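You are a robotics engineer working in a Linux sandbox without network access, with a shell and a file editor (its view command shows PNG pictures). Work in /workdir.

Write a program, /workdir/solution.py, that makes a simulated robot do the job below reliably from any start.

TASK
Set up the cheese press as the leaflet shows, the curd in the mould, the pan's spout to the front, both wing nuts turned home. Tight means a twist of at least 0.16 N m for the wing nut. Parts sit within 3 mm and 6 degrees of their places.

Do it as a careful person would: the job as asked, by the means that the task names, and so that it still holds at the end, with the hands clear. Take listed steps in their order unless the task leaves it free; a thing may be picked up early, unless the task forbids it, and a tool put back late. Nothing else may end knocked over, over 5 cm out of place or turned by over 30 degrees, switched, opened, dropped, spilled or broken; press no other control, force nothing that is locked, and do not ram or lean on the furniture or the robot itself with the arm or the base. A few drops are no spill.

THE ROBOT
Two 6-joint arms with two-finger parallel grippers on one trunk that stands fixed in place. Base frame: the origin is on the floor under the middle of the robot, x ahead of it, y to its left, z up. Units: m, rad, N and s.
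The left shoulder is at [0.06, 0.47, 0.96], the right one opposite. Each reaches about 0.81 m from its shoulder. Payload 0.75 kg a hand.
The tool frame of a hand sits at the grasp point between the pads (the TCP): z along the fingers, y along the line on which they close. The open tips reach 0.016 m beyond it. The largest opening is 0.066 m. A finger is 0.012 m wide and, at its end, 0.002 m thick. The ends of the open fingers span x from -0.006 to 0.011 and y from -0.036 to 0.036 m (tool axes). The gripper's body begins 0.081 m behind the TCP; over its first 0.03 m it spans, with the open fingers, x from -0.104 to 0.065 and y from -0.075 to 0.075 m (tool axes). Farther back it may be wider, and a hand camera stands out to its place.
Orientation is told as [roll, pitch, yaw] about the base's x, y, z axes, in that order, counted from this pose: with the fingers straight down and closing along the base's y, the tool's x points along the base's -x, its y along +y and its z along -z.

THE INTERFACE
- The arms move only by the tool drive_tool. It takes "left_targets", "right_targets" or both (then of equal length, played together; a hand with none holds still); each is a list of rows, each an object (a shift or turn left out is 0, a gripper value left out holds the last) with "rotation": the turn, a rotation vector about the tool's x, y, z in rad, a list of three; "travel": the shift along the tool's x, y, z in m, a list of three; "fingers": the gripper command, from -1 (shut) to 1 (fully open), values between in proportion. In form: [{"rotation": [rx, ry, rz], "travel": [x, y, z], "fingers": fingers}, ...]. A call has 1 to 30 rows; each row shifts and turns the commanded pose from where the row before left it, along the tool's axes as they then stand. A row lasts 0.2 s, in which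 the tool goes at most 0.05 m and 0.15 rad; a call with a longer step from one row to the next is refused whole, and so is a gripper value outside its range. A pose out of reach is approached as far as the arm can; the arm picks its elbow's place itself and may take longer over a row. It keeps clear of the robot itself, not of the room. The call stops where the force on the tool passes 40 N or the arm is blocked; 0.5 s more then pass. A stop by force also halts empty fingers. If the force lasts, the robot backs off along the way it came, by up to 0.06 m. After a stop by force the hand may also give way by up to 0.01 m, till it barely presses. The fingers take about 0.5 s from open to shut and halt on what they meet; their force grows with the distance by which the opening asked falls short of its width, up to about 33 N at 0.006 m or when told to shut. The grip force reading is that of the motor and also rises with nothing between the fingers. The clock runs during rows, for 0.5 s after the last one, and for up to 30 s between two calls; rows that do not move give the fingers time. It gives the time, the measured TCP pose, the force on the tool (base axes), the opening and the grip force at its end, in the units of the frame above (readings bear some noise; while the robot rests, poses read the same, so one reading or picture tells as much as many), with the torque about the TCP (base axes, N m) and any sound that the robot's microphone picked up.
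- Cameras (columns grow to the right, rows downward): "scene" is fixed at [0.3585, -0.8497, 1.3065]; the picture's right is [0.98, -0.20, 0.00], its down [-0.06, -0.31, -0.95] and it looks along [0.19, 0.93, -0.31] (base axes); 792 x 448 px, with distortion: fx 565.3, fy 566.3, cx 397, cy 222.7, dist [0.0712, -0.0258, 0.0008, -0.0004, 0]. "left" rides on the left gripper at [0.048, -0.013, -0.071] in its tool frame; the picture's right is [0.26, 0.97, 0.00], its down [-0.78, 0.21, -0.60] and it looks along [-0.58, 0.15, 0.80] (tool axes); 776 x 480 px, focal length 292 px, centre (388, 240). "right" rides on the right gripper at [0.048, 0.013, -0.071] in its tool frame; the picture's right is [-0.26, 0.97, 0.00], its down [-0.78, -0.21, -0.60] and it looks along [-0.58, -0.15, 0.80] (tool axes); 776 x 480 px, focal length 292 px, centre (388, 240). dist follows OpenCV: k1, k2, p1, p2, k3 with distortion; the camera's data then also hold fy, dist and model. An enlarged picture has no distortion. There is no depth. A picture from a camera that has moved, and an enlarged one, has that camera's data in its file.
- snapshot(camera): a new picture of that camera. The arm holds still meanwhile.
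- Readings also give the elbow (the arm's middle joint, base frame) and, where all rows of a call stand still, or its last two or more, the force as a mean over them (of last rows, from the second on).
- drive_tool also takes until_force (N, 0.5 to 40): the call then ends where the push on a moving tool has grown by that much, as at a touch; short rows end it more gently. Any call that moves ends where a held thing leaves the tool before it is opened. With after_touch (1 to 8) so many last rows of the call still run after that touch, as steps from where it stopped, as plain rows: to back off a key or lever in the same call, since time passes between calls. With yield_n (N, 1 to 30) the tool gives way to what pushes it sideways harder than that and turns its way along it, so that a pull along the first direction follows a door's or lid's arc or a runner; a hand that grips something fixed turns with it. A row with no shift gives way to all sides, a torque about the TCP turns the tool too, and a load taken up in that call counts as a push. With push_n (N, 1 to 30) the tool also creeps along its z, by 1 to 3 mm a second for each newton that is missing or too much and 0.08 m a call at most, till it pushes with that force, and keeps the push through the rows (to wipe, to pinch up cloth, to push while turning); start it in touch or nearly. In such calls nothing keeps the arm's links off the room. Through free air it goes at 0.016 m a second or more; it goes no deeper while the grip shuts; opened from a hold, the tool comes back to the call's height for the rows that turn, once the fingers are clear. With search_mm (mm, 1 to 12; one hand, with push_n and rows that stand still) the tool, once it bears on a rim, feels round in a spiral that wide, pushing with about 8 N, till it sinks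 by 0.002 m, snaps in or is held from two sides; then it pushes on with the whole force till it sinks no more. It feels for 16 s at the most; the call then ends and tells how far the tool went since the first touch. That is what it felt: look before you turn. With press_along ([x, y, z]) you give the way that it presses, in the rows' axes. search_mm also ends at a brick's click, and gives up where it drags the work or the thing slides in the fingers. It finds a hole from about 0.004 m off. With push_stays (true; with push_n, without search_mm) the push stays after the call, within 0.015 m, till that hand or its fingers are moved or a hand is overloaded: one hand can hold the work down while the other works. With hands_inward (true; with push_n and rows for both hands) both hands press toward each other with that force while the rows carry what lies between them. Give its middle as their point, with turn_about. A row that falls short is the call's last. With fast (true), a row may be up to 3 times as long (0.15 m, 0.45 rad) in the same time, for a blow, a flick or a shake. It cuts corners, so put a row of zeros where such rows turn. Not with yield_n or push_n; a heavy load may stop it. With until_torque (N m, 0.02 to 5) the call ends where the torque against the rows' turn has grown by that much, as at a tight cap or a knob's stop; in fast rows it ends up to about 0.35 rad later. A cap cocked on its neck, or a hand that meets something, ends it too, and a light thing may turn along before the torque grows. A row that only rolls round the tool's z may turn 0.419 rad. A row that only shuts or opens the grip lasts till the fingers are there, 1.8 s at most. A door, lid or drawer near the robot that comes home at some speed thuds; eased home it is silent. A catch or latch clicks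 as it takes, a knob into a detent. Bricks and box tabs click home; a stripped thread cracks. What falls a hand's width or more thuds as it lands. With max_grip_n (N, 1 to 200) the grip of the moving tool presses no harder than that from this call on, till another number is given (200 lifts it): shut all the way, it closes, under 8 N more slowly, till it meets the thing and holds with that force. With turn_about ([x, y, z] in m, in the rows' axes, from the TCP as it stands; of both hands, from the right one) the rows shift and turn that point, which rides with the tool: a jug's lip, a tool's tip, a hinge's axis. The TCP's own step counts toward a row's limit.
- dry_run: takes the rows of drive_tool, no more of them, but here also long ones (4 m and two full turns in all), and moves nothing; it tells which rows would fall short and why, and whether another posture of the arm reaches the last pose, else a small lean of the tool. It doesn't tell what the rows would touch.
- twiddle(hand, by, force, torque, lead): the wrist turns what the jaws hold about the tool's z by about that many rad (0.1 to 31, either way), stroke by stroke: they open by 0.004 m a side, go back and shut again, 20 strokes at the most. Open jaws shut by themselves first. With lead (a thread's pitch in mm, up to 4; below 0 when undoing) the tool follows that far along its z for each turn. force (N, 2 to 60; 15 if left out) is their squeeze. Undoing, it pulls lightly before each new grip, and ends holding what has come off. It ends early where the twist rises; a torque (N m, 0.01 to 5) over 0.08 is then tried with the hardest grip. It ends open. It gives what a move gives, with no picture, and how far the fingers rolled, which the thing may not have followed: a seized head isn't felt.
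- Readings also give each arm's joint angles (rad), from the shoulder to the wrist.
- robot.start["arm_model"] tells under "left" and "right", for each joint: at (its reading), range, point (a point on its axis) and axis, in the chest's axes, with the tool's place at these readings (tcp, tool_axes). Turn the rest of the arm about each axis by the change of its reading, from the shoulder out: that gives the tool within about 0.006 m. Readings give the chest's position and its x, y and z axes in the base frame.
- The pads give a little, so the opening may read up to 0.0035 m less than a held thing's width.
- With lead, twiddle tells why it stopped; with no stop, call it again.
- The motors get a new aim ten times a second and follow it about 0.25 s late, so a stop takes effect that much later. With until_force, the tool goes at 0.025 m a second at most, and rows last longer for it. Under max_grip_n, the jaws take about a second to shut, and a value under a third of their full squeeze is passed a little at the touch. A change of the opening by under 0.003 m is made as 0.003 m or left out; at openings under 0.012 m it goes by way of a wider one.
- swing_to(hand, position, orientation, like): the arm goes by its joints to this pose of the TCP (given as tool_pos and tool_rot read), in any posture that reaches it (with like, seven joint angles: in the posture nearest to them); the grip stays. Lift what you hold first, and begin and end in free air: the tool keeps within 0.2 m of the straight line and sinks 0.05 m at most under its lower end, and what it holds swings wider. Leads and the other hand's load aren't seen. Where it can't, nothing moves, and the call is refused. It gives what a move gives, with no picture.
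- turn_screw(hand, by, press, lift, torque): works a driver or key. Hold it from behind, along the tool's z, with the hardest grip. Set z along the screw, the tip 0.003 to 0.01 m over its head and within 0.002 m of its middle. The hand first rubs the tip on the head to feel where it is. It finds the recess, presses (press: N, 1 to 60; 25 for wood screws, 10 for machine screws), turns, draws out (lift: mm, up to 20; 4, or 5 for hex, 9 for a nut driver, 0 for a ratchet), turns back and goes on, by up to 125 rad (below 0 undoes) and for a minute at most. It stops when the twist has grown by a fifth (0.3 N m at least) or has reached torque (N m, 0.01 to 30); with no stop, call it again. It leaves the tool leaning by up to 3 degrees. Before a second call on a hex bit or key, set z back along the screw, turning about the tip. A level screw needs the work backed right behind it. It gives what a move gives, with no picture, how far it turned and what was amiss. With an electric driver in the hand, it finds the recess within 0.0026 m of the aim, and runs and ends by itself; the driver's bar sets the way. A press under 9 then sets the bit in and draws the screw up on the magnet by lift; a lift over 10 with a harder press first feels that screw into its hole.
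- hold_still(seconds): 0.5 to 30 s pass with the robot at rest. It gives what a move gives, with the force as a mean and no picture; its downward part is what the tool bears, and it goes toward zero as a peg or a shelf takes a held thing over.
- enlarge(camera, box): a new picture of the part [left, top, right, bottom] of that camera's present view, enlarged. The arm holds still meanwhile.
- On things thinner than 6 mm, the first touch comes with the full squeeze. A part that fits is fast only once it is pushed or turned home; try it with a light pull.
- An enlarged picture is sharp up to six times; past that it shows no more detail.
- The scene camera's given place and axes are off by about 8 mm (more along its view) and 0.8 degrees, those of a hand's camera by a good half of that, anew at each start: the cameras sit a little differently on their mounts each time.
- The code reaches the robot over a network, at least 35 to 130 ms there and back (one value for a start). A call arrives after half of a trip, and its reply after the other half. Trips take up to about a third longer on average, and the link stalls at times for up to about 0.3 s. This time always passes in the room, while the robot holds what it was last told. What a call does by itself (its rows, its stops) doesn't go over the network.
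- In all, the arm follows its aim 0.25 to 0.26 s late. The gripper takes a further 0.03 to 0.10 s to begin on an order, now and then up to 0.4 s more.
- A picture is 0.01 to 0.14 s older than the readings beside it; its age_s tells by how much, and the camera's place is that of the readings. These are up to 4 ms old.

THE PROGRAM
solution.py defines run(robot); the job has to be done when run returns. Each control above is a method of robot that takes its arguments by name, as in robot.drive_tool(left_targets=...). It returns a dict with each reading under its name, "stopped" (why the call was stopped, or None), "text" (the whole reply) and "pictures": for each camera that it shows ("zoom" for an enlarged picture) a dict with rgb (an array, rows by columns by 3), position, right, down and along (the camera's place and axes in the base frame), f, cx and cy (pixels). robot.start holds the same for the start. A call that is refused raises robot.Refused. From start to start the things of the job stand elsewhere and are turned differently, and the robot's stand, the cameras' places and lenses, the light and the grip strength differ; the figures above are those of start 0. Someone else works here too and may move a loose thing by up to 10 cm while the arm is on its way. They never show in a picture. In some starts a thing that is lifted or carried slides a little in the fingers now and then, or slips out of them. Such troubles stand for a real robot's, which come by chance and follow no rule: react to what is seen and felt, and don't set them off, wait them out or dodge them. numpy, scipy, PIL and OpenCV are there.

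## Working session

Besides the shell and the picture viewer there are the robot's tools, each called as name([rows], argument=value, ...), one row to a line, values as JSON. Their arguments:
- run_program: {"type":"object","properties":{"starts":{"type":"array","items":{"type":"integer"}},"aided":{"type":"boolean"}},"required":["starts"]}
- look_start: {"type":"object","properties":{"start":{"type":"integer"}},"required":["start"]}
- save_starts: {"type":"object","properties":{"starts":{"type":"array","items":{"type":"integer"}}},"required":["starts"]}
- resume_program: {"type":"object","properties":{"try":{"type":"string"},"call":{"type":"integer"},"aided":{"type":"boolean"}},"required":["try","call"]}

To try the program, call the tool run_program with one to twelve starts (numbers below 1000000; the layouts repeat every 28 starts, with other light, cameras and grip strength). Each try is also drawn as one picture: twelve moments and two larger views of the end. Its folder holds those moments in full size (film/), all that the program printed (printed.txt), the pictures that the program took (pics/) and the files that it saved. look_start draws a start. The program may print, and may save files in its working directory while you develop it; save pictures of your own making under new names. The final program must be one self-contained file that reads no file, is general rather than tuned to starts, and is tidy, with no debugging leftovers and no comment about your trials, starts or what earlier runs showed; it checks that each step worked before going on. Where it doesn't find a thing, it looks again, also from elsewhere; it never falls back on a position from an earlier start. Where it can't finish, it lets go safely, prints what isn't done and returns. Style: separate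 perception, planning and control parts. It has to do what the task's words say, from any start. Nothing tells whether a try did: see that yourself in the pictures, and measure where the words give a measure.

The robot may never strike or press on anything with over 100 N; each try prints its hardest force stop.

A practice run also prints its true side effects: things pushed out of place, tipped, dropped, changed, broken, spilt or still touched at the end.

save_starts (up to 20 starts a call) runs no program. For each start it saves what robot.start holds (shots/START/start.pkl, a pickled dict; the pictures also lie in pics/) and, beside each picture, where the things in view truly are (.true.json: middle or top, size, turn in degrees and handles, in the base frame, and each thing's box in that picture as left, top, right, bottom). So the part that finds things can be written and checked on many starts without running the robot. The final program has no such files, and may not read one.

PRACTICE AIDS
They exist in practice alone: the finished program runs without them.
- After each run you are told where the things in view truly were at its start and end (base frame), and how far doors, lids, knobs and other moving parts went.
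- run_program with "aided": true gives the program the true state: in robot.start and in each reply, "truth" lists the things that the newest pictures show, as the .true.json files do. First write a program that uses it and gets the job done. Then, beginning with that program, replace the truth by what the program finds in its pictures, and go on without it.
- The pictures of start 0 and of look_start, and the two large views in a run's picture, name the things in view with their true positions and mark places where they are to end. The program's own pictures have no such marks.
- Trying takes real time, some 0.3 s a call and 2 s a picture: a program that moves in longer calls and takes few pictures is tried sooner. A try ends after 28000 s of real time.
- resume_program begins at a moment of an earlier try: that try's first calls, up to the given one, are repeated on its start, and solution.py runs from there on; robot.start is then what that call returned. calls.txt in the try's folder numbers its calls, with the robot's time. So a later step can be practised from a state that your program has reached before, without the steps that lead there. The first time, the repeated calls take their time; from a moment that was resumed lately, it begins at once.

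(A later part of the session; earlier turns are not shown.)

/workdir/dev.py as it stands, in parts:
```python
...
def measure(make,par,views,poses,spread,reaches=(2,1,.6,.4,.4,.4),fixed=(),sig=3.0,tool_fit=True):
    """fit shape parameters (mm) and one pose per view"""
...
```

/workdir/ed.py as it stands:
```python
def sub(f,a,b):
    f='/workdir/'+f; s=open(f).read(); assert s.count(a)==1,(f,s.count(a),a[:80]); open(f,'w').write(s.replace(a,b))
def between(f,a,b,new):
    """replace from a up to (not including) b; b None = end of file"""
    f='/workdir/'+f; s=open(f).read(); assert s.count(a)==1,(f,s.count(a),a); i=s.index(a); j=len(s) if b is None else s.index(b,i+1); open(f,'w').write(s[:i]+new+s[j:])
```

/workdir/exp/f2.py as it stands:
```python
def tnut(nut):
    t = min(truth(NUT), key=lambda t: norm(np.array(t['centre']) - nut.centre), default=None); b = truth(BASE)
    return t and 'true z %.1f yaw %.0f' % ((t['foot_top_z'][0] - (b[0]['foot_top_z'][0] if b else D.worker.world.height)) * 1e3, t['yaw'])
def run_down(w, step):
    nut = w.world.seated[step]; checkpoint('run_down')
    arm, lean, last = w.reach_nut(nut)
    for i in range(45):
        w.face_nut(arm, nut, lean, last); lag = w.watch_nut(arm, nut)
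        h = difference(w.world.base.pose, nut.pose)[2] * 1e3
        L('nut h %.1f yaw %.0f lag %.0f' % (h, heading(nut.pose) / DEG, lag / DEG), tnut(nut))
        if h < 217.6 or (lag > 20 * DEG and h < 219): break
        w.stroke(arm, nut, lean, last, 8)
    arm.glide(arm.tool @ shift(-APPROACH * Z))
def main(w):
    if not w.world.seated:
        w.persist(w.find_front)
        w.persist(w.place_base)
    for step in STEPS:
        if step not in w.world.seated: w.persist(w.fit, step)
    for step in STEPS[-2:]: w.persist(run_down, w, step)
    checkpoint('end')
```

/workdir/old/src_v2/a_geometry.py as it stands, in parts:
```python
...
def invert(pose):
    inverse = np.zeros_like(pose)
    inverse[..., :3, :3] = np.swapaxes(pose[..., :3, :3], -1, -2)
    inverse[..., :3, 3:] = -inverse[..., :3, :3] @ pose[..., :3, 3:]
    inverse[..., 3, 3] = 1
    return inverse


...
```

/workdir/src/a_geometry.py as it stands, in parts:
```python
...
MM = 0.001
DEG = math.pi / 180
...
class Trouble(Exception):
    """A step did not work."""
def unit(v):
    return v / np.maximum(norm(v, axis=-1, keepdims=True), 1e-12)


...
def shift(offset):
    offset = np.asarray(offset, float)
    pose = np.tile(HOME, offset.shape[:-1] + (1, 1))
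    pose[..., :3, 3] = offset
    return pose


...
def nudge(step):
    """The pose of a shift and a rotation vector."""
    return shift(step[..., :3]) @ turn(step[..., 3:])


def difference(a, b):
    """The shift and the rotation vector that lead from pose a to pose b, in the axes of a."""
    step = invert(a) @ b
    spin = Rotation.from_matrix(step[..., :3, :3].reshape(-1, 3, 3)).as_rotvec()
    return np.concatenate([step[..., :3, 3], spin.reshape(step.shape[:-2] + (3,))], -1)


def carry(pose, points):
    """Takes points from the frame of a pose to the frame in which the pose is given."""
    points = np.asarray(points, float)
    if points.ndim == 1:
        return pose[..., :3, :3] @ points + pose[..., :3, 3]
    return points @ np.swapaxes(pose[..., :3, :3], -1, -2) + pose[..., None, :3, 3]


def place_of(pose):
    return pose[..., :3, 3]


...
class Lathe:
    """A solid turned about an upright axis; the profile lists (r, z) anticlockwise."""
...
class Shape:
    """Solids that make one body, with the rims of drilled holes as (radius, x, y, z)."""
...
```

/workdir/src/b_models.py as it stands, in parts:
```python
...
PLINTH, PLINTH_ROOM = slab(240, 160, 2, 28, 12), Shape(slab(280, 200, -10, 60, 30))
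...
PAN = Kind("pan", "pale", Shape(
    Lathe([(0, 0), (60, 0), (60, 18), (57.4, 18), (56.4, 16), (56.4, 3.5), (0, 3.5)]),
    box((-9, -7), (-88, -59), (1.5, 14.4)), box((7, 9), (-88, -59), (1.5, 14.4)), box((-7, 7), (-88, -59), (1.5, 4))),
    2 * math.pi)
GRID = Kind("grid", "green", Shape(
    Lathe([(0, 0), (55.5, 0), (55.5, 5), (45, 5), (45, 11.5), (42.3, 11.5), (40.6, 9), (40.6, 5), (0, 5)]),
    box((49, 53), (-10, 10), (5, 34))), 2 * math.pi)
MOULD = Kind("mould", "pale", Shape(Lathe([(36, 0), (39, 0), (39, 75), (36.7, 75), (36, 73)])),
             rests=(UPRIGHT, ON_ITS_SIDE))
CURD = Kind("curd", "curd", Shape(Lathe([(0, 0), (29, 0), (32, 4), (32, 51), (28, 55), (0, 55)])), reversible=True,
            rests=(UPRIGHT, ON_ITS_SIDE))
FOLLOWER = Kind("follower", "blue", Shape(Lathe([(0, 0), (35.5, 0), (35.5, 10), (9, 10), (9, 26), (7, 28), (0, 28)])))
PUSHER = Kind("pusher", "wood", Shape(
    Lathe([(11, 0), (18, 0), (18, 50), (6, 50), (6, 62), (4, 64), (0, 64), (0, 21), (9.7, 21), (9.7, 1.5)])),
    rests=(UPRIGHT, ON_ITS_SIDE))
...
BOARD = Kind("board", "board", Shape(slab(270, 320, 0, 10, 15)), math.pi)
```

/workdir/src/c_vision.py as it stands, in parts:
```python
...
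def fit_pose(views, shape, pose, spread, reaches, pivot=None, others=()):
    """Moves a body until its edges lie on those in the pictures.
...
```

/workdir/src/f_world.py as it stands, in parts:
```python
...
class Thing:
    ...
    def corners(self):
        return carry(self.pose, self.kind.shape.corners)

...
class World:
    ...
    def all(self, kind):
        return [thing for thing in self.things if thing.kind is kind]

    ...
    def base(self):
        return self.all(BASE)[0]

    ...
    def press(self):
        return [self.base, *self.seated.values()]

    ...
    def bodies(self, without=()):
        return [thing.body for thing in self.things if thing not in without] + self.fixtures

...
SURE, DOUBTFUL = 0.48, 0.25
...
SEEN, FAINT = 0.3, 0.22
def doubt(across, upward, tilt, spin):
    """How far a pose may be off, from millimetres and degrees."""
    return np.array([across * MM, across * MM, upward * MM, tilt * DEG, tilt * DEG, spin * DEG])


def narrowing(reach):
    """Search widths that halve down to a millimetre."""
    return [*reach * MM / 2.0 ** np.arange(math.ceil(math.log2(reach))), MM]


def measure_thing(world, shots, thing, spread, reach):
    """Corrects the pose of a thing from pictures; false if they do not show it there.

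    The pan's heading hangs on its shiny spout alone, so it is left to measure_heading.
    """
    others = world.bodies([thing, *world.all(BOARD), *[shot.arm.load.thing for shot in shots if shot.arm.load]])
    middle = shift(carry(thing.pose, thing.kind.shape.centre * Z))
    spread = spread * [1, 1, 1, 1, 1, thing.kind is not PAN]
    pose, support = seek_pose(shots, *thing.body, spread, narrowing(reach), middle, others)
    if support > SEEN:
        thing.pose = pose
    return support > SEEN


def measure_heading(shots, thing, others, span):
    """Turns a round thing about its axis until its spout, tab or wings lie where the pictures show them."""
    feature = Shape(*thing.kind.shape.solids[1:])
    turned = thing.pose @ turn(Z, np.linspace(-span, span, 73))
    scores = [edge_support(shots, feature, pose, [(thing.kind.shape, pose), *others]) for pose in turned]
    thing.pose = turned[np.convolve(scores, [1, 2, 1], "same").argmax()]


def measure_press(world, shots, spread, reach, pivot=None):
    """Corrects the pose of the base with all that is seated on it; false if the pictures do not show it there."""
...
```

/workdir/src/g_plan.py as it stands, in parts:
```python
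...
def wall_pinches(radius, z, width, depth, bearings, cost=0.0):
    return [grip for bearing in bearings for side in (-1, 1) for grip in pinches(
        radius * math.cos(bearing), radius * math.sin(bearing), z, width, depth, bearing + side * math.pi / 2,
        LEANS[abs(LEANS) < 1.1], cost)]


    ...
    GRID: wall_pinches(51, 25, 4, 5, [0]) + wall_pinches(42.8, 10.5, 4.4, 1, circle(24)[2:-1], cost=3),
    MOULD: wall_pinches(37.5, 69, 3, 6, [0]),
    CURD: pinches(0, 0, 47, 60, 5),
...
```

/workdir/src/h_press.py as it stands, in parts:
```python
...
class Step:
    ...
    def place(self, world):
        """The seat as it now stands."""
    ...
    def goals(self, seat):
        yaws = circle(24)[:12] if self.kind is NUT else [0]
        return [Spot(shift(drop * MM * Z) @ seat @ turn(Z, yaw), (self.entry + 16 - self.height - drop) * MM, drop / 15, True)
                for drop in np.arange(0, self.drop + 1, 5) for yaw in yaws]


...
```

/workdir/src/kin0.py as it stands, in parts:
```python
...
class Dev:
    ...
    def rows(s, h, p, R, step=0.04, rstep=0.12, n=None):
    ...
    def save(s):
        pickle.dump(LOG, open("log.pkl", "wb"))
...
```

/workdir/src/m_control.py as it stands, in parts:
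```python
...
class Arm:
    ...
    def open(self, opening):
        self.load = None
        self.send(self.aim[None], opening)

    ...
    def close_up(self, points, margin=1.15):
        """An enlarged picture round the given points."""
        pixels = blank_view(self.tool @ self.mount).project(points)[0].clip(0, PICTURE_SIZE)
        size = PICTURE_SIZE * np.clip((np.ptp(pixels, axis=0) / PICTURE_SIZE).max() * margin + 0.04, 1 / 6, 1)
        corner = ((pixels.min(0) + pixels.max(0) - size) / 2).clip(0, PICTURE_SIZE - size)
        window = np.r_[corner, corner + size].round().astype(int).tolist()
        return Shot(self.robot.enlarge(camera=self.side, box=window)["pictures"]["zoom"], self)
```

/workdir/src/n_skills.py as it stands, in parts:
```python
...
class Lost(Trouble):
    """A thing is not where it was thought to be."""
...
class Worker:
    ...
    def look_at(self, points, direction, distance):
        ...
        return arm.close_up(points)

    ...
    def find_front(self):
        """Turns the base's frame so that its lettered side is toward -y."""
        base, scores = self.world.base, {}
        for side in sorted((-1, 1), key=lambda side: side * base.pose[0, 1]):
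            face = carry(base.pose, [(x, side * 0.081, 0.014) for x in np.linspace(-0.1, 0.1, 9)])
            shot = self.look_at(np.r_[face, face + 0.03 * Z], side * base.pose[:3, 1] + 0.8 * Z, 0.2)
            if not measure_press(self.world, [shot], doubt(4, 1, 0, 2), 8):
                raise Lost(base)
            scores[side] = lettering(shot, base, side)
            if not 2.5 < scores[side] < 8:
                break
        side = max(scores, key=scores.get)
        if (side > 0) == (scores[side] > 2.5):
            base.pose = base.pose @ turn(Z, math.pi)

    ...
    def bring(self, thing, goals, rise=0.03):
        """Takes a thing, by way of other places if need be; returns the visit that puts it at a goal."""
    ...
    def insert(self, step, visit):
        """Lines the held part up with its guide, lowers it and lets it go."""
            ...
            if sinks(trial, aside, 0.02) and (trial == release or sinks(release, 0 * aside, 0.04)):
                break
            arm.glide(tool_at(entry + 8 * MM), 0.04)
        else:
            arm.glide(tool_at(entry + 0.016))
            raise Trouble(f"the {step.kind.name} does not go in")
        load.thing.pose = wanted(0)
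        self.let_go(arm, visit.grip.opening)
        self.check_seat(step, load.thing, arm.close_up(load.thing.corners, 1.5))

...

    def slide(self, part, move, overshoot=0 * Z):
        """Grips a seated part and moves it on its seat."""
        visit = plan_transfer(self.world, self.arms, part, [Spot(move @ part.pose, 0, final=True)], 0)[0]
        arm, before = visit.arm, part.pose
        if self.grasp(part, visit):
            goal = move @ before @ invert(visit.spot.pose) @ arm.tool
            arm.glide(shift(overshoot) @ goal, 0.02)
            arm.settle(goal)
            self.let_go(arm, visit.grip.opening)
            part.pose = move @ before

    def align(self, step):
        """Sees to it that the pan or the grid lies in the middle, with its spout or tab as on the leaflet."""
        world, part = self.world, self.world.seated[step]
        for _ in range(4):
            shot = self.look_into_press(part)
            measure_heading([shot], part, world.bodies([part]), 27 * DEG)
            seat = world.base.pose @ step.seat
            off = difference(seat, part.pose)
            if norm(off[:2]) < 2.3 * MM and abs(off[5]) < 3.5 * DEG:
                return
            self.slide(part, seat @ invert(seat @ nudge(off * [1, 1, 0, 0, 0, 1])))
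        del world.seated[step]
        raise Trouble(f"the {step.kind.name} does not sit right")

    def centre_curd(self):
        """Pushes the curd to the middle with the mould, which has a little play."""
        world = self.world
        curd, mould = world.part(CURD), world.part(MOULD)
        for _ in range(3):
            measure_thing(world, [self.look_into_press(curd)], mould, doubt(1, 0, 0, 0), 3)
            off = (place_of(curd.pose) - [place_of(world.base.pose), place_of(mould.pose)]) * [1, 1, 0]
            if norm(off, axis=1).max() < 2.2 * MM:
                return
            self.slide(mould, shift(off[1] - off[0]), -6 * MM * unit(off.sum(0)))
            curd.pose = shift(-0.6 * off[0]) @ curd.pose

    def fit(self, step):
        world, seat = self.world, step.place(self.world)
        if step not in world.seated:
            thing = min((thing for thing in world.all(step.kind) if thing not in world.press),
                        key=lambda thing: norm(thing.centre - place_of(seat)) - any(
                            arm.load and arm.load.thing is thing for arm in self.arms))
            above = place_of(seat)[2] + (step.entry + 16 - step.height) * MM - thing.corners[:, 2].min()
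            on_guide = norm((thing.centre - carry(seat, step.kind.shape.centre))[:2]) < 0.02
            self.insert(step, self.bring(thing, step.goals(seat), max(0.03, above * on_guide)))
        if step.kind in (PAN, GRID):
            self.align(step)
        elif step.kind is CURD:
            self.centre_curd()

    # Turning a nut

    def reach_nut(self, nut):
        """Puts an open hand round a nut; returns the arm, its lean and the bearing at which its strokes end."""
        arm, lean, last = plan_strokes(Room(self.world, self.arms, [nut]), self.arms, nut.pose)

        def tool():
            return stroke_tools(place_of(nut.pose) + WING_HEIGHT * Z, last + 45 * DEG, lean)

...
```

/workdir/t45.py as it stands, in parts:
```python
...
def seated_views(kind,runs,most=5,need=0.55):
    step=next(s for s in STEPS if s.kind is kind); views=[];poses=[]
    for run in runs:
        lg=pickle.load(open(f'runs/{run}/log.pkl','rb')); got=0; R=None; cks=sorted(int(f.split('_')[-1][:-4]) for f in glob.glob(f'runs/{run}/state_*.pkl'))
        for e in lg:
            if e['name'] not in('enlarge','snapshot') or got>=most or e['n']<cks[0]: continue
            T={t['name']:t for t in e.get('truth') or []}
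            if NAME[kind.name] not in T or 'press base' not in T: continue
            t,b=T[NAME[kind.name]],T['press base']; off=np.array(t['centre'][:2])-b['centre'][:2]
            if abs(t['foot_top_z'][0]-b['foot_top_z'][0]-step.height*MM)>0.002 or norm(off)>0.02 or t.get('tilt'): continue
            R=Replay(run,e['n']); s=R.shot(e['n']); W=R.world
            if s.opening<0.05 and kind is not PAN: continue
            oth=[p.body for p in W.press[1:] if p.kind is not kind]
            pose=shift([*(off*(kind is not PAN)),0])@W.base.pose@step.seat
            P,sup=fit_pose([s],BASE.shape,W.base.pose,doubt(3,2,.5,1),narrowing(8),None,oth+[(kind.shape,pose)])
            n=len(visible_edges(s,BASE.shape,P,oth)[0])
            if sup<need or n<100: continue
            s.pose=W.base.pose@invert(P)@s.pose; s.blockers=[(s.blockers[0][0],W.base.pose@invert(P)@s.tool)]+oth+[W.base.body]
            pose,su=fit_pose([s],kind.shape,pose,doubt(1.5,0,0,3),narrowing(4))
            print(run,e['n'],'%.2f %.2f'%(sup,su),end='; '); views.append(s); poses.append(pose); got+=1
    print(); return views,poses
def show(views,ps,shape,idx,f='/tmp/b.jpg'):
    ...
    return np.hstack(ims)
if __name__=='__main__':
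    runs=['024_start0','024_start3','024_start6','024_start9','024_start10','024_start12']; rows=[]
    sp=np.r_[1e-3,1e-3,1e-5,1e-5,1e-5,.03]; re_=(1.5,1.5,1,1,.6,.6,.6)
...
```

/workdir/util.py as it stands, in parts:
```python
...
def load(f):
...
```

View /tmp/b.jpg

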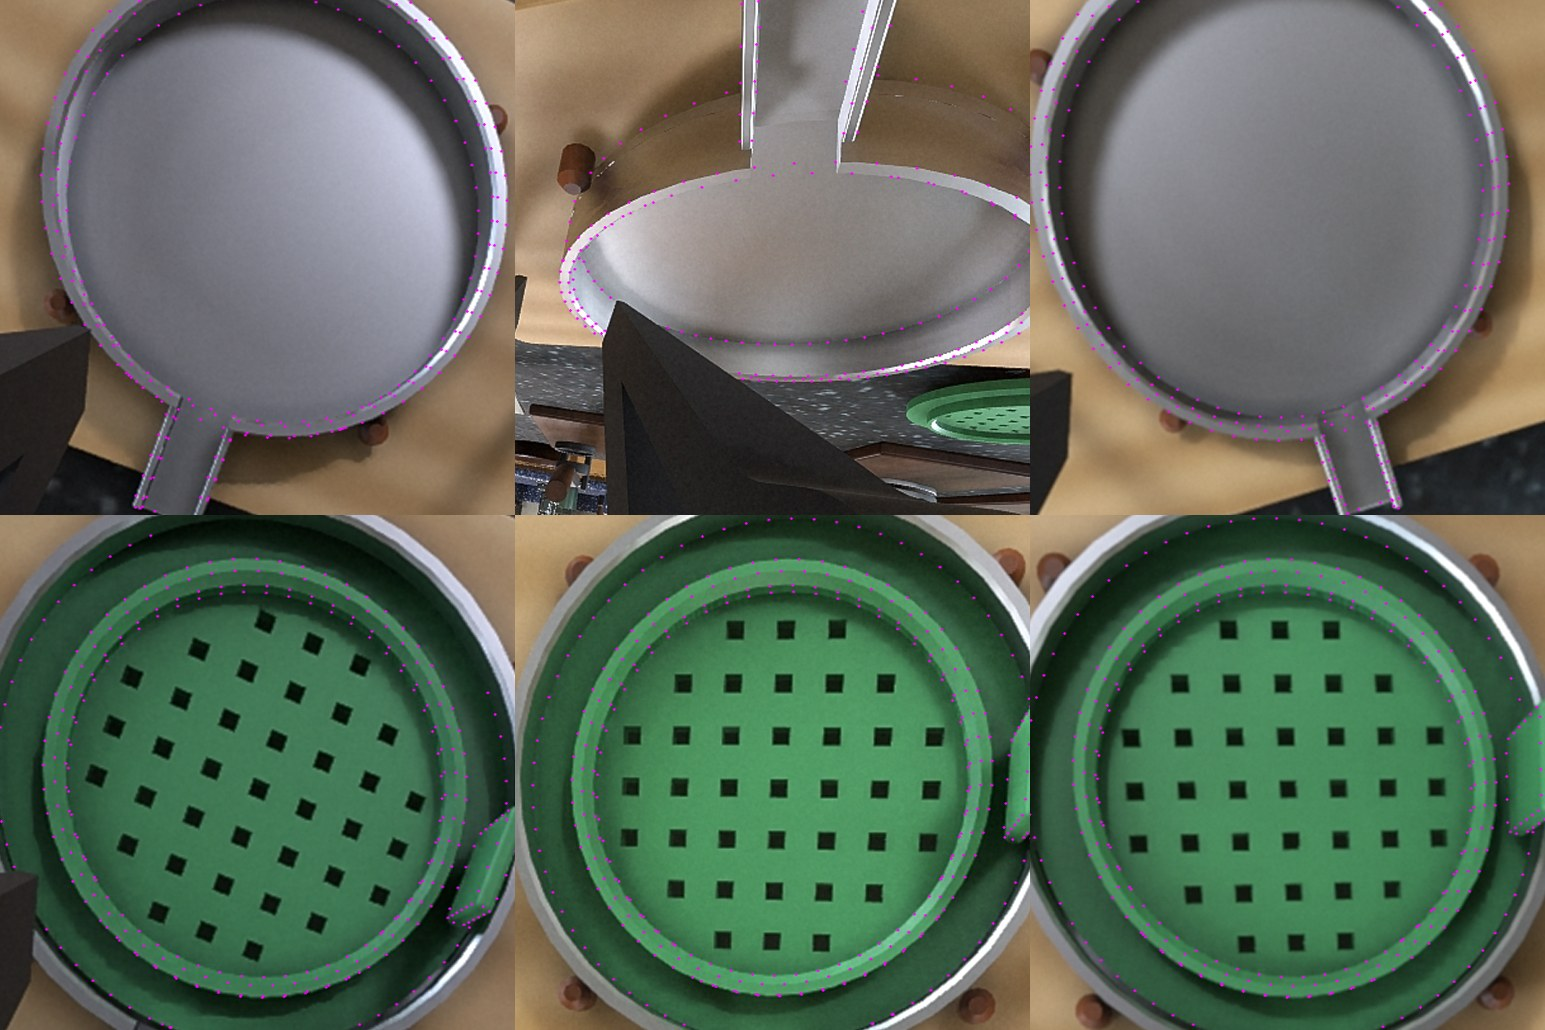

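```bash
cd /workdir && cat > t46.py <<'E'
import t45
from t45 import *
src=open('t45.py').read().replace("if s.opening<0.05 and kind is not PAN: continue","")
exec(src[:src.index("if __name__")])
runs=['024_start0','024_start3','024_start6','024_start9','024_start10']; rows=[]
sp=np.r_[1e-3,1e-3,.5e-3,1e-5,1e-5,.03]; re_=(1.5,1.5,1,1,.6,.6,.6)
def fol(i=0,r=35.5,k=9,kt=7,c=2,h=28): return Shape(Lathe([(0, 0), (r, 0), (r, 10), (k, 10), (k, h-c), (kt, h), (0, h)]))
v,p=seated_views(FOLLOWER,runs,3,0.5); par,ps=measure(fol,dict(r=35.5,k=9,kt=7,c=2,h=28),v,p,sp,re_); rows.append(show(v,ps,fol(**par),(0,2,4)))
def pus(i=0,r=18,k=6,kt=4,c=2,h=64): return Shape(Lathe([(11, 0), (r, 0), (r, 50), (k, 50), (k, h-c), (kt, h), (0, h), (0, 21), (9.7, 21), (9.7, 1.5)]))
v,p=seated_views(PUSHER,runs,4,0.5); par,ps=measure(pus,dict(r=18,k=6,kt=4,c=2,h=64),v,p,sp,re_); rows.append(show(v,ps,pus(**par),(0,2,4)))
Image.fromarray(np.vstack(rows)).save('/tmp/b.jpg',quality=88)
E
python3 t46.py
```

```text
024_start0 269 0.67 0.50; 024_start0 280 0.57 0.69; 024_start0 297 0.71 0.47; 024_start3 285 0.72 0.67; 024_start3 297 0.90 0.78; 024_start3 354 0.77 0.64; 024_start9 297 0.66 0.50; 024_start9 311 0.72 0.78; 024_start9 326 0.67 0.39; 024_start10 333 0.56 0.62; 024_start10 336 0.66 0.45; 024_start10 340 0.51 0.07; 
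r=35.82(0.06) k=9.02(0.02) kt=7.01(0.02) c=2.06(0.05) h=28.10(0.06) support 0.59
024_start0 297 0.71 0.41; 024_start0 389 0.67 0.57; 024_start0 391 0.74 0.57; 024_start0 393 0.82 0.61; 024_start3 297 0.90 0.50; 024_start3 354 0.77 0.67; 024_start3 356 0.77 0.65; 024_start3 358 0.80 0.66; 024_start9 326 0.67 0.40; 024_start9 360 0.57 0.76; 024_start9 395 0.57 0.73; 024_start9 399 0.65 0.98; 024_start10 400 0.51 0.53; 024_start10 443 0.55 0.00; 024_start10 461 0.72 0.92; 024_start10 465 0.69 0.00; 
numpy/_core/fromnumeric.py:3860: RuntimeWarning: Mean of empty slice.
  return _methods._mean(a, axis=axis, dtype=dtype,
numpy/_core/_methods.py:144: RuntimeWarning: invalid value encountered in scalar divide
  ret = ret.dtype.type(ret / rcount)
Traceback (most recent call last):
  File "/workdir/t46.py", line 10, in <module>
    v,p=seated_views(PUSHER,runs,4,0.5); par,ps=measure(pus,dict(r=18,k=6,kt=4,c=2,h=64),v,p,sp,re_); rows.append(show(v,ps,pus(**par),(0,2,4)))
                                                ~~~~~~~^^^^^^^^^^^^^^^^^^^^^^^^^^^^^^^^^^^^^^^^^^^^^
  File "/workdir/dev.py", line 28, in measure
    tr=trace_edges(v,Pw[m],D[m]@T[:3,:3].T,piv,reach*MM)
  File "/workdir/src/c_vision.py", line 105, in trace_edges
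    colours = np.array([view.colours(table + k * max(1.5, stride) * tangent[:, None], stride) for k in (-1, 0, 1)])
                        ~~~~~~~~~~~~^^^^^^^^^^^^^^^^^^^^^^^^^^^^^^^^^^^^^^^^^^^^^^^^^^^^^^^^^
  File "/workdir/src/c_vision.py", line 53, in colours
    return cv2.remap(self._blurred[level], np.float32(pixels), None, cv2.INTER_LINEAR,
           ~~~~~~~~~^^^^^^^^^^^^^^^^^^^^^^^^^^^^^^^^^^^^^^^^^^^^^^^^^^^^^^^^^^^^^^^^^^
cv2.error: OpenCV(4.12.0) /io/opencv/modules/imgproc/src/imgwarp.cpp:1703: error: (-215:Assertion failed) !_map1.empty() in function 'remap'
```

View /tmp/b.jpg

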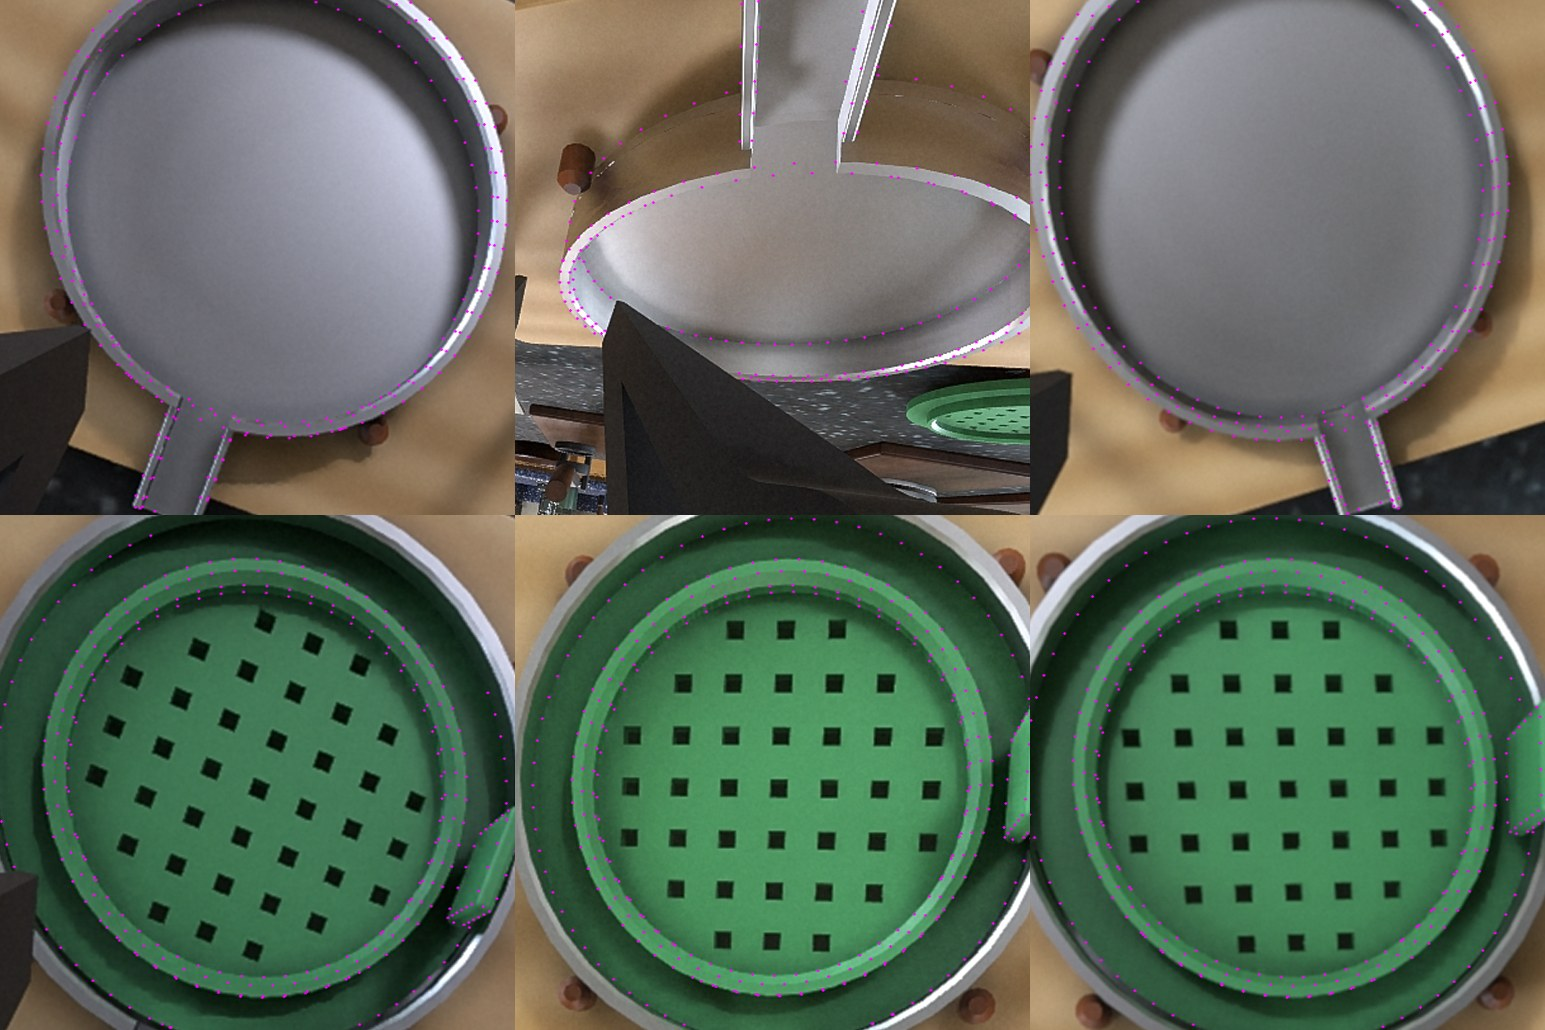

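```bash
cd /workdir && python3 - <<'E'
from ed import *
m='src/b_models.py' if 'MOULD = Kind' in open('src/b_models.py').read() else 'src/a_geometry.py'
sub(m,'Lathe([(36, 0), (39, 0), (39, 75), (36.7, 75), (36, 73)])','Lathe([(36.4, 0), (40.1, 0), (40.1, 75), (37.7, 75), (36.4, 74)])')
sub(m,'(56.4, 16), (56.4, 3.5)','(56.4, 17), (56.4, 3.5)')
sub(m,'(55.5, 0), (55.5, 5), (45, 5), (45, 11.5), (42.3, 11.5), (40.6, 9), (40.6, 5)','(55.6, 0), (55.6, 5), (45.1, 5), (45.1, 11), (42.8, 11), (40.8, 8.8), (40.8, 5)')
sub(m,'(35.5, 0), (35.5, 10)','(35.8, 0), (35.8, 10)')
sub('src/g_plan.py','wall_pinches(37.5, 69, 3, 6, [0])','wall_pinches(38, 69, 3.3, 6, [0])')
sub('src/f_world.py','''def measure_heading(''','''def measure_on_guide(world, shot, thing, way):
    """Finds a thing that was let go over its seat: there, or hung up on its way down; false if it is not seen."""
    others, fits = world.bodies([thing, *world.all(BOARD)]), []
    for lift in np.arange(0, way + 6 * MM, 6 * MM):
        pose = shift(lift * Z) @ thing.pose
        spread = doubt(2, 1.5, 5 if lift else 2, 3 * (thing.kind is not PAN))
        pose, support = fit_pose([shot], thing.kind.shape, pose, spread, narrowing(5), shift(place_of(pose)), others)
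        fits.append((pose, support - 0.06 * (lift > 0)))
        if support > SURE:
            break
    pose, support = max(fits, key=lambda fit: fit[1])
    if support > FAINT:
        thing.pose = pose
    return support > FAINT


def measure_heading(''')
between('src/n_skills.py','        self.check_seat(step, load.thing, arm.close_up','    def slide(','''        self.check_seat(step, load.thing, arm)

    def check_seat(self, step, thing, arm):
        seat, way = thing.pose, (step.entry - step.height) * MM
        shot = arm.close_up(np.r_[thing.corners, thing.corners + min(way, 0.025) * Z], 1.3)
        if not measure_on_guide(self.world, shot, thing, way):
            raise Lost(thing)
        off = difference(seat, thing.pose)
        if norm(off[:2]) > (8 if thing.kind is CURD else 4) * MM or abs(off[2]) > 4.5 * MM or norm(off[3:5]) > 5 * DEG:
            raise Trouble(f"the {step.kind.name} does not sit right")
        thing.pose = seat @ nudge(off * [1, 1, 0, 0, 0, 1])
        self.world.seated[step] = thing

    def look_into_press(self, *parts):
        """Measures the press and some of its parts from above."""
        world = self.world
        top = parts[0].corners * [1, 1, 0] + max(other.corners[:, 2].max() for other in world.press[1:]) * Z
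        shot = self.look_at(np.r_[top, carry(world.base.pose, PLINTH.corners * [0.7, 0.7, 0] + 0.028 * Z)], Z, 0.24)
        if not measure_press(world, [shot], doubt(2, 0.7, 0, 1), 6):
            raise Lost(world.base)
        for part in parts:
            measure_thing(world, [shot], part, doubt(2.5, 0, 0, 0), 7)
        return shot

''')
between('src/n_skills.py','    def align(','    # Turning a nut','''    def align(self, step):
        """Sees to it that a seated part is in the middle of the press, with its spout or tab as on the leaflet."""
        world, part = self.world, self.world.seated[step]
        for _ in range(4):
            shot = self.look_into_press(*world.press[3:4], part)
            if part.kind.period:
                measure_heading([shot], part, world.bodies([part]), 27 * DEG)
            seat = world.base.pose @ step.seat
            off = difference(seat, part.pose) * [1, 1, 0, 0, 0, part.kind.period > 0]
            if norm(off[:2]) < 2 * MM and abs(off[5]) < 3.5 * DEG:
                return
            self.slide(part, seat @ invert(seat @ nudge(off)))
        del world.seated[step]
        raise Trouble(f"the {step.kind.name} does not sit right")

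    def centre_curd(self):
        """Pushes the curd to the middle with the mould, which has a little play."""
        world = self.world
        curd, mould = world.part(CURD), world.part(MOULD)
        for _ in range(3):
            self.look_into_press(mould, curd)
            places = np.array([place_of(part.pose) for part in (world.base, mould, curd)]) * [1, 1, 0]
            if cdist(places, places).max() < 2.4 * MM:
                return
            off = places[2] - places[:2]
            self.slide(mould, shift(places[0] - places[1]), -6 * MM * unit(off.sum(0)) * (norm(off, axis=1).max() > 1.5 * MM))
            curd.pose = shift(-0.6 * off[0]) @ curd.pose

    def fit(self, step):
        world, seat = self.world, step.place(self.world)
        if step not in world.seated:
            thing = min((thing for thing in world.all(step.kind) if thing not in world.press),
                        key=lambda thing: norm(thing.centre - place_of(seat)) - any(
                            arm.load and arm.load.thing is thing for arm in self.arms))
            above = place_of(seat)[2] + (step.entry + 16 - step.height) * MM - thing.corners[:, 2].min()
            on_guide = norm((thing.centre - carry(seat, step.kind.shape.centre))[:2]) < 0.02
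            self.insert(step, self.bring(thing, step.goals(seat), max(0.03, above * on_guide)))
        if step.kind in (PAN, GRID, PUSHER):
            self.align(step)
        elif step.kind is CURD:
            self.centre_curd()

''')
sub('src/n_skills.py','''            shot = self.look_at(np.r_[face, face + 0.03 * Z], side * base.pose[:3, 1] + 0.8 * Z, 0.2)
''','''            shot = self.look_at(np.r_[face, face + 0.03 * Z], side * base.pose[:3, 1] + 0.8 * Z, 0.2)
''')
E
python3 t44.py | cut -c1-150; cat t27.py | head -30
```

```text
024_start0 171 true c-m [-3.  3.] err [-0.2 -0.4] | true m-b [1. 1.] err [-0.3  0.8] [-0.2  0.9] 0.76 dz -0.4 [0.64 0.43]
024_start0 187 true c-m [-1.  1.] err [-1.2  0.2] | true m-b [1. 0.] err [-0.8  0.2] [-0.1  0. ] 0.76 dz -0.5 [0.69 0.41]
024_start0 202 true c-m [-2.  1.] err [-0.4 -0.1] | true m-b [1. 0.] err [-0.7  0.3] [-0.6  0.5] 0.77 dz -0.3 [0.7  0.41]
024_start3 166 true c-m [3. 3.] err [0.3 0.3] | true m-b [ 2. -1.] err [-0.5  1.3] [-0.3  1.1] 0.72 dz -1.1 [0.66 0.35]
024_start3 181 true c-m [2. 1.] err [-0.6 -0.7] | true m-b [ 1. -1.] err [0.  1.2] [-0.   0.7] 0.70 dz -1.1 [0.63 0.31]
024_start3 198 true c-m [2. 2.] err [-0.4 -1.1] | true m-b [ 0. -3.] err [-0.1  1.7] [-0.2  1.2] 0.71 dz -1.0 [0.54 0.33]
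024_start6 194 true c-m [-3.  3.] err [-0.4  0.1] | true m-b [-2.  2.] err [-0.4 -0.1] [-0.5  0.1] 0.69 dz 2.1 [0.56 0.37]
024_start6 211 true c-m [-1.  1.] err [0. 1.] | true m-b [0. 1.] err [-0.4 -0.2] [-0.7 -0.3] 0.68 dz 2.1 [0.56 0.39]
024_start6 226 true c-m [-2.  2.] err [0.1 0.2] | true m-b [2. 2.] err [-1.9 -1. ] [-0.5 -0.3] 0.69 dz 2.0 [0.58 0.38]
024_start9 223 true c-m [-3.  2.] err [-0.5  0.7] | true m-b [-3.  2.] err [ 0.6 -0.4] [ 0.6 -0.4] 0.69 dz 1.6 [0.59 0.36]
024_start9 240 true c-m [-1.  2.] err [-0.7  0.4] | true m-b [-2.  2.] err [ 0.8 -0.1] [ 1.1 -0. ] 0.69 dz 1.5 [0.71 0.34]
024_start9 256 true c-m [-1.  2.] err [-0.3  0.3] | true m-b [-1.  1.] err [-0.2 -0.4] [ 0.4 -0.3] 0.68 dz 1.5 [0.68 0.35]
024_start10 247 true c-m [-2.  2.] err [0.3 1.5] | true m-b [ 1. -1.] err [-0.1 -0.8] [-0.1 -0.9] 0.78 dz -0.3 [0.73 0.4 ]
024_start10 262 true c-m [0. 2.] err [-0.3  0.3] | true m-b [-1. -1.] err [ 0.5 -0.2] [ 0.4 -0.3] 0.73 dz -0.2 [0.7  0.42]
024_start10 281 true c-m [-1.  2.] err [ 0.7 -0.8] | true m-b [-2. -1.] err [ 0.3 -0.3] [ 0.1 -0.2] 0.73 dz -0.4 [0.67 0.45]
import os; os.environ['OMP_NUM_THREADS']='1'; os.environ['OPENBLAS_NUM_THREADS']='1'
exec(open('dev.py').read()); cv2.setNumThreads(1)
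PARK=np.array([-0.2,-0.8,1.85,0,1.8,0])
def desc(v):
    T=v.spot.pose@v.grip.tool
    return '%s l%d%s c%.1f'%(v.arm.side[0],math.copysign(180-slant(T)/DEG,-T[2,0]),'' if v.spot.final or v is V[0] else '@(%d,%d)'%tuple(place_of(v.spot.pose)[:2]*100),v.cost)+(' AIR' if v.spot.giver else '')+(' d%d'%(v.spot.cost*15) if v.spot.final and v.spot.cost else '')
for s in map(int,sys.argv[1:]):
    W=load_world(s); rb=FakeRobot(s); arms=[Arm(rb,k) for k in ('right','left')]; t0=time.time()
    for a in arms: a.reading=PARK*a.mirror
    base=W.all(BASE)[0]
    tb=[t for t in all_truth(s) if t['name']=='press base'][0]; base.pose=shift(place_of(base.pose))@turn(Z,heading(base.pose)+(0 if abs(wrap(heading(base.pose)-tb['yaw']*DEG))<1.5 else math.pi))
    goal,c=plan_workplace(W,arms),0
    print('==',s,'base',place_of(base.pose)[:2],int(heading(base.pose)/DEG),'->',place_of(goal)[:2],int(heading(goal)/DEG),'cost %.1f'%c,'front %.2f'%W.front,'%.0fs'%(time.time()-t0),flush=True)
    sweep=swept_by_base(base.pose,goal)
    try:
      if misplacement(base.pose,goal)>.01:
        for t in W.things:
            if t.kind not in (BASE,BOARD) and min(Placed(*b).distance(t.corners).min() for b in sweep)<0:
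                t0=time.time(); G=stagings(W,t,sweep)
                for g in G: g.final=True
                V=plan_transfer(W,arms,t,G); t.pose=V[-1].spot.pose; print('  clear',t.kind.name,[desc(v) for v in V],'%.0fs'%(time.time()-t0))
        t0=time.time(); o=[]
        for i in range(10):
            if misplacement(base.pose,goal)<.01: break
            r=plan_pull(W,arms,goal)
            if not r: break
            base.pose=dragged(base.pose,r.rod,r.travel[None])[0,-1]; o.append('%s%d'%(r.arm.side[0],norm(r.travel)*1e3))
        print('  drags',o,'left %.0f'%(misplacement(base.pose,goal)*1e3),'%.0fs'%(time.time()-t0))
    except Trouble as e: print('  TROUBLE',e)
    done=[]
```

```bash
cd /workdir && python3 - <<'E'
from ed import *
sub('src/f_world.py','def measure_thing(world, shots, thing, spread, reach):','def measure_thing(world, shots, thing, spread, reach, enough=SEEN):')
sub('src/f_world.py','''    if support > SEEN:
        thing.pose = pose
    return support > SEEN


def measure_on''','''    if support > enough:
        thing.pose = pose
    return support > enough


def measure_on''')
sub('src/n_skills.py','measure_thing(world, [shot], part, doubt(2.5, 0, 0, 0), 7)','measure_thing(world, [shot], part, doubt(2.5, 0, 0, 0), 7, FAINT)')
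sub('src/n_skills.py','self.look_into_press(*world.press[3:4], part)','self.look_into_press(part, *world.press[3:4])')
E
timeout 300 python3 t27.py 12 2>&1 | tail -20; python3 mk.py exp/f2.py 0 3 6 9 10 12 15 21
```

```text
== 12 base [ 0.52 -0.05] -1 -> [ 0.38 -0.03] 88 cost 0.0 front 0.28 3s
  clear pusher ['r l10 c0.0', 'r l9 c0.0'] 1s
  drags ['r100', 'r60', 'r60', 'r60', 'l100', 'l30', 'r20'] left 3 5s
   pan ['l l50 c0.1', 'l l50 c0.7'] [2, 1] 0+1s
   grid ['l l59 c0.7', 'l l60 c0.2'] [5, 2] 0+3s
   mould ['l l40 c0.0', 'l l40 c0.0'] [4, 4] 0+1s
   curd ['l l39 c0.0', 'l l40 c1.1 d35'] [3, 4] 1+1s
   follower ['l l-33 c0.0', 'l l-40 c0.7'] [4, 4] 0+1s
   pusher ['r l30 c0.0', 'r l30 c0.6'] [2, 2] 0+1s
   bar ['r l39 c0.1', 'r l40 c1.4 d20'] [4, 2] 0+0s
   spring ['r l30 c0.0', 'r l30 c0.2'] [2, 1] 0+0s
   spring ['r l59 c0.2', 'r l60 c0.2'] [3, 2] 0+0s
   washer ['r l30 c0.0', 'r l30 c0.0'] [3, 2] 0+0s
   washer ['r l50 c1.1', 'r l50 c0.6'] [3, 2] 0+0s
   nut ['r l-37 c0.2', 'r l50 c0.0'] [3, 1] 0+0s
   nut ['r l-29 c0.3', 'r l60 c0.0'] [2, 1] 0+1s
   strokes right 45.0 350.0 0.0
   strokes left 55.0 250.00000000000003 0.0
2573 lines
```

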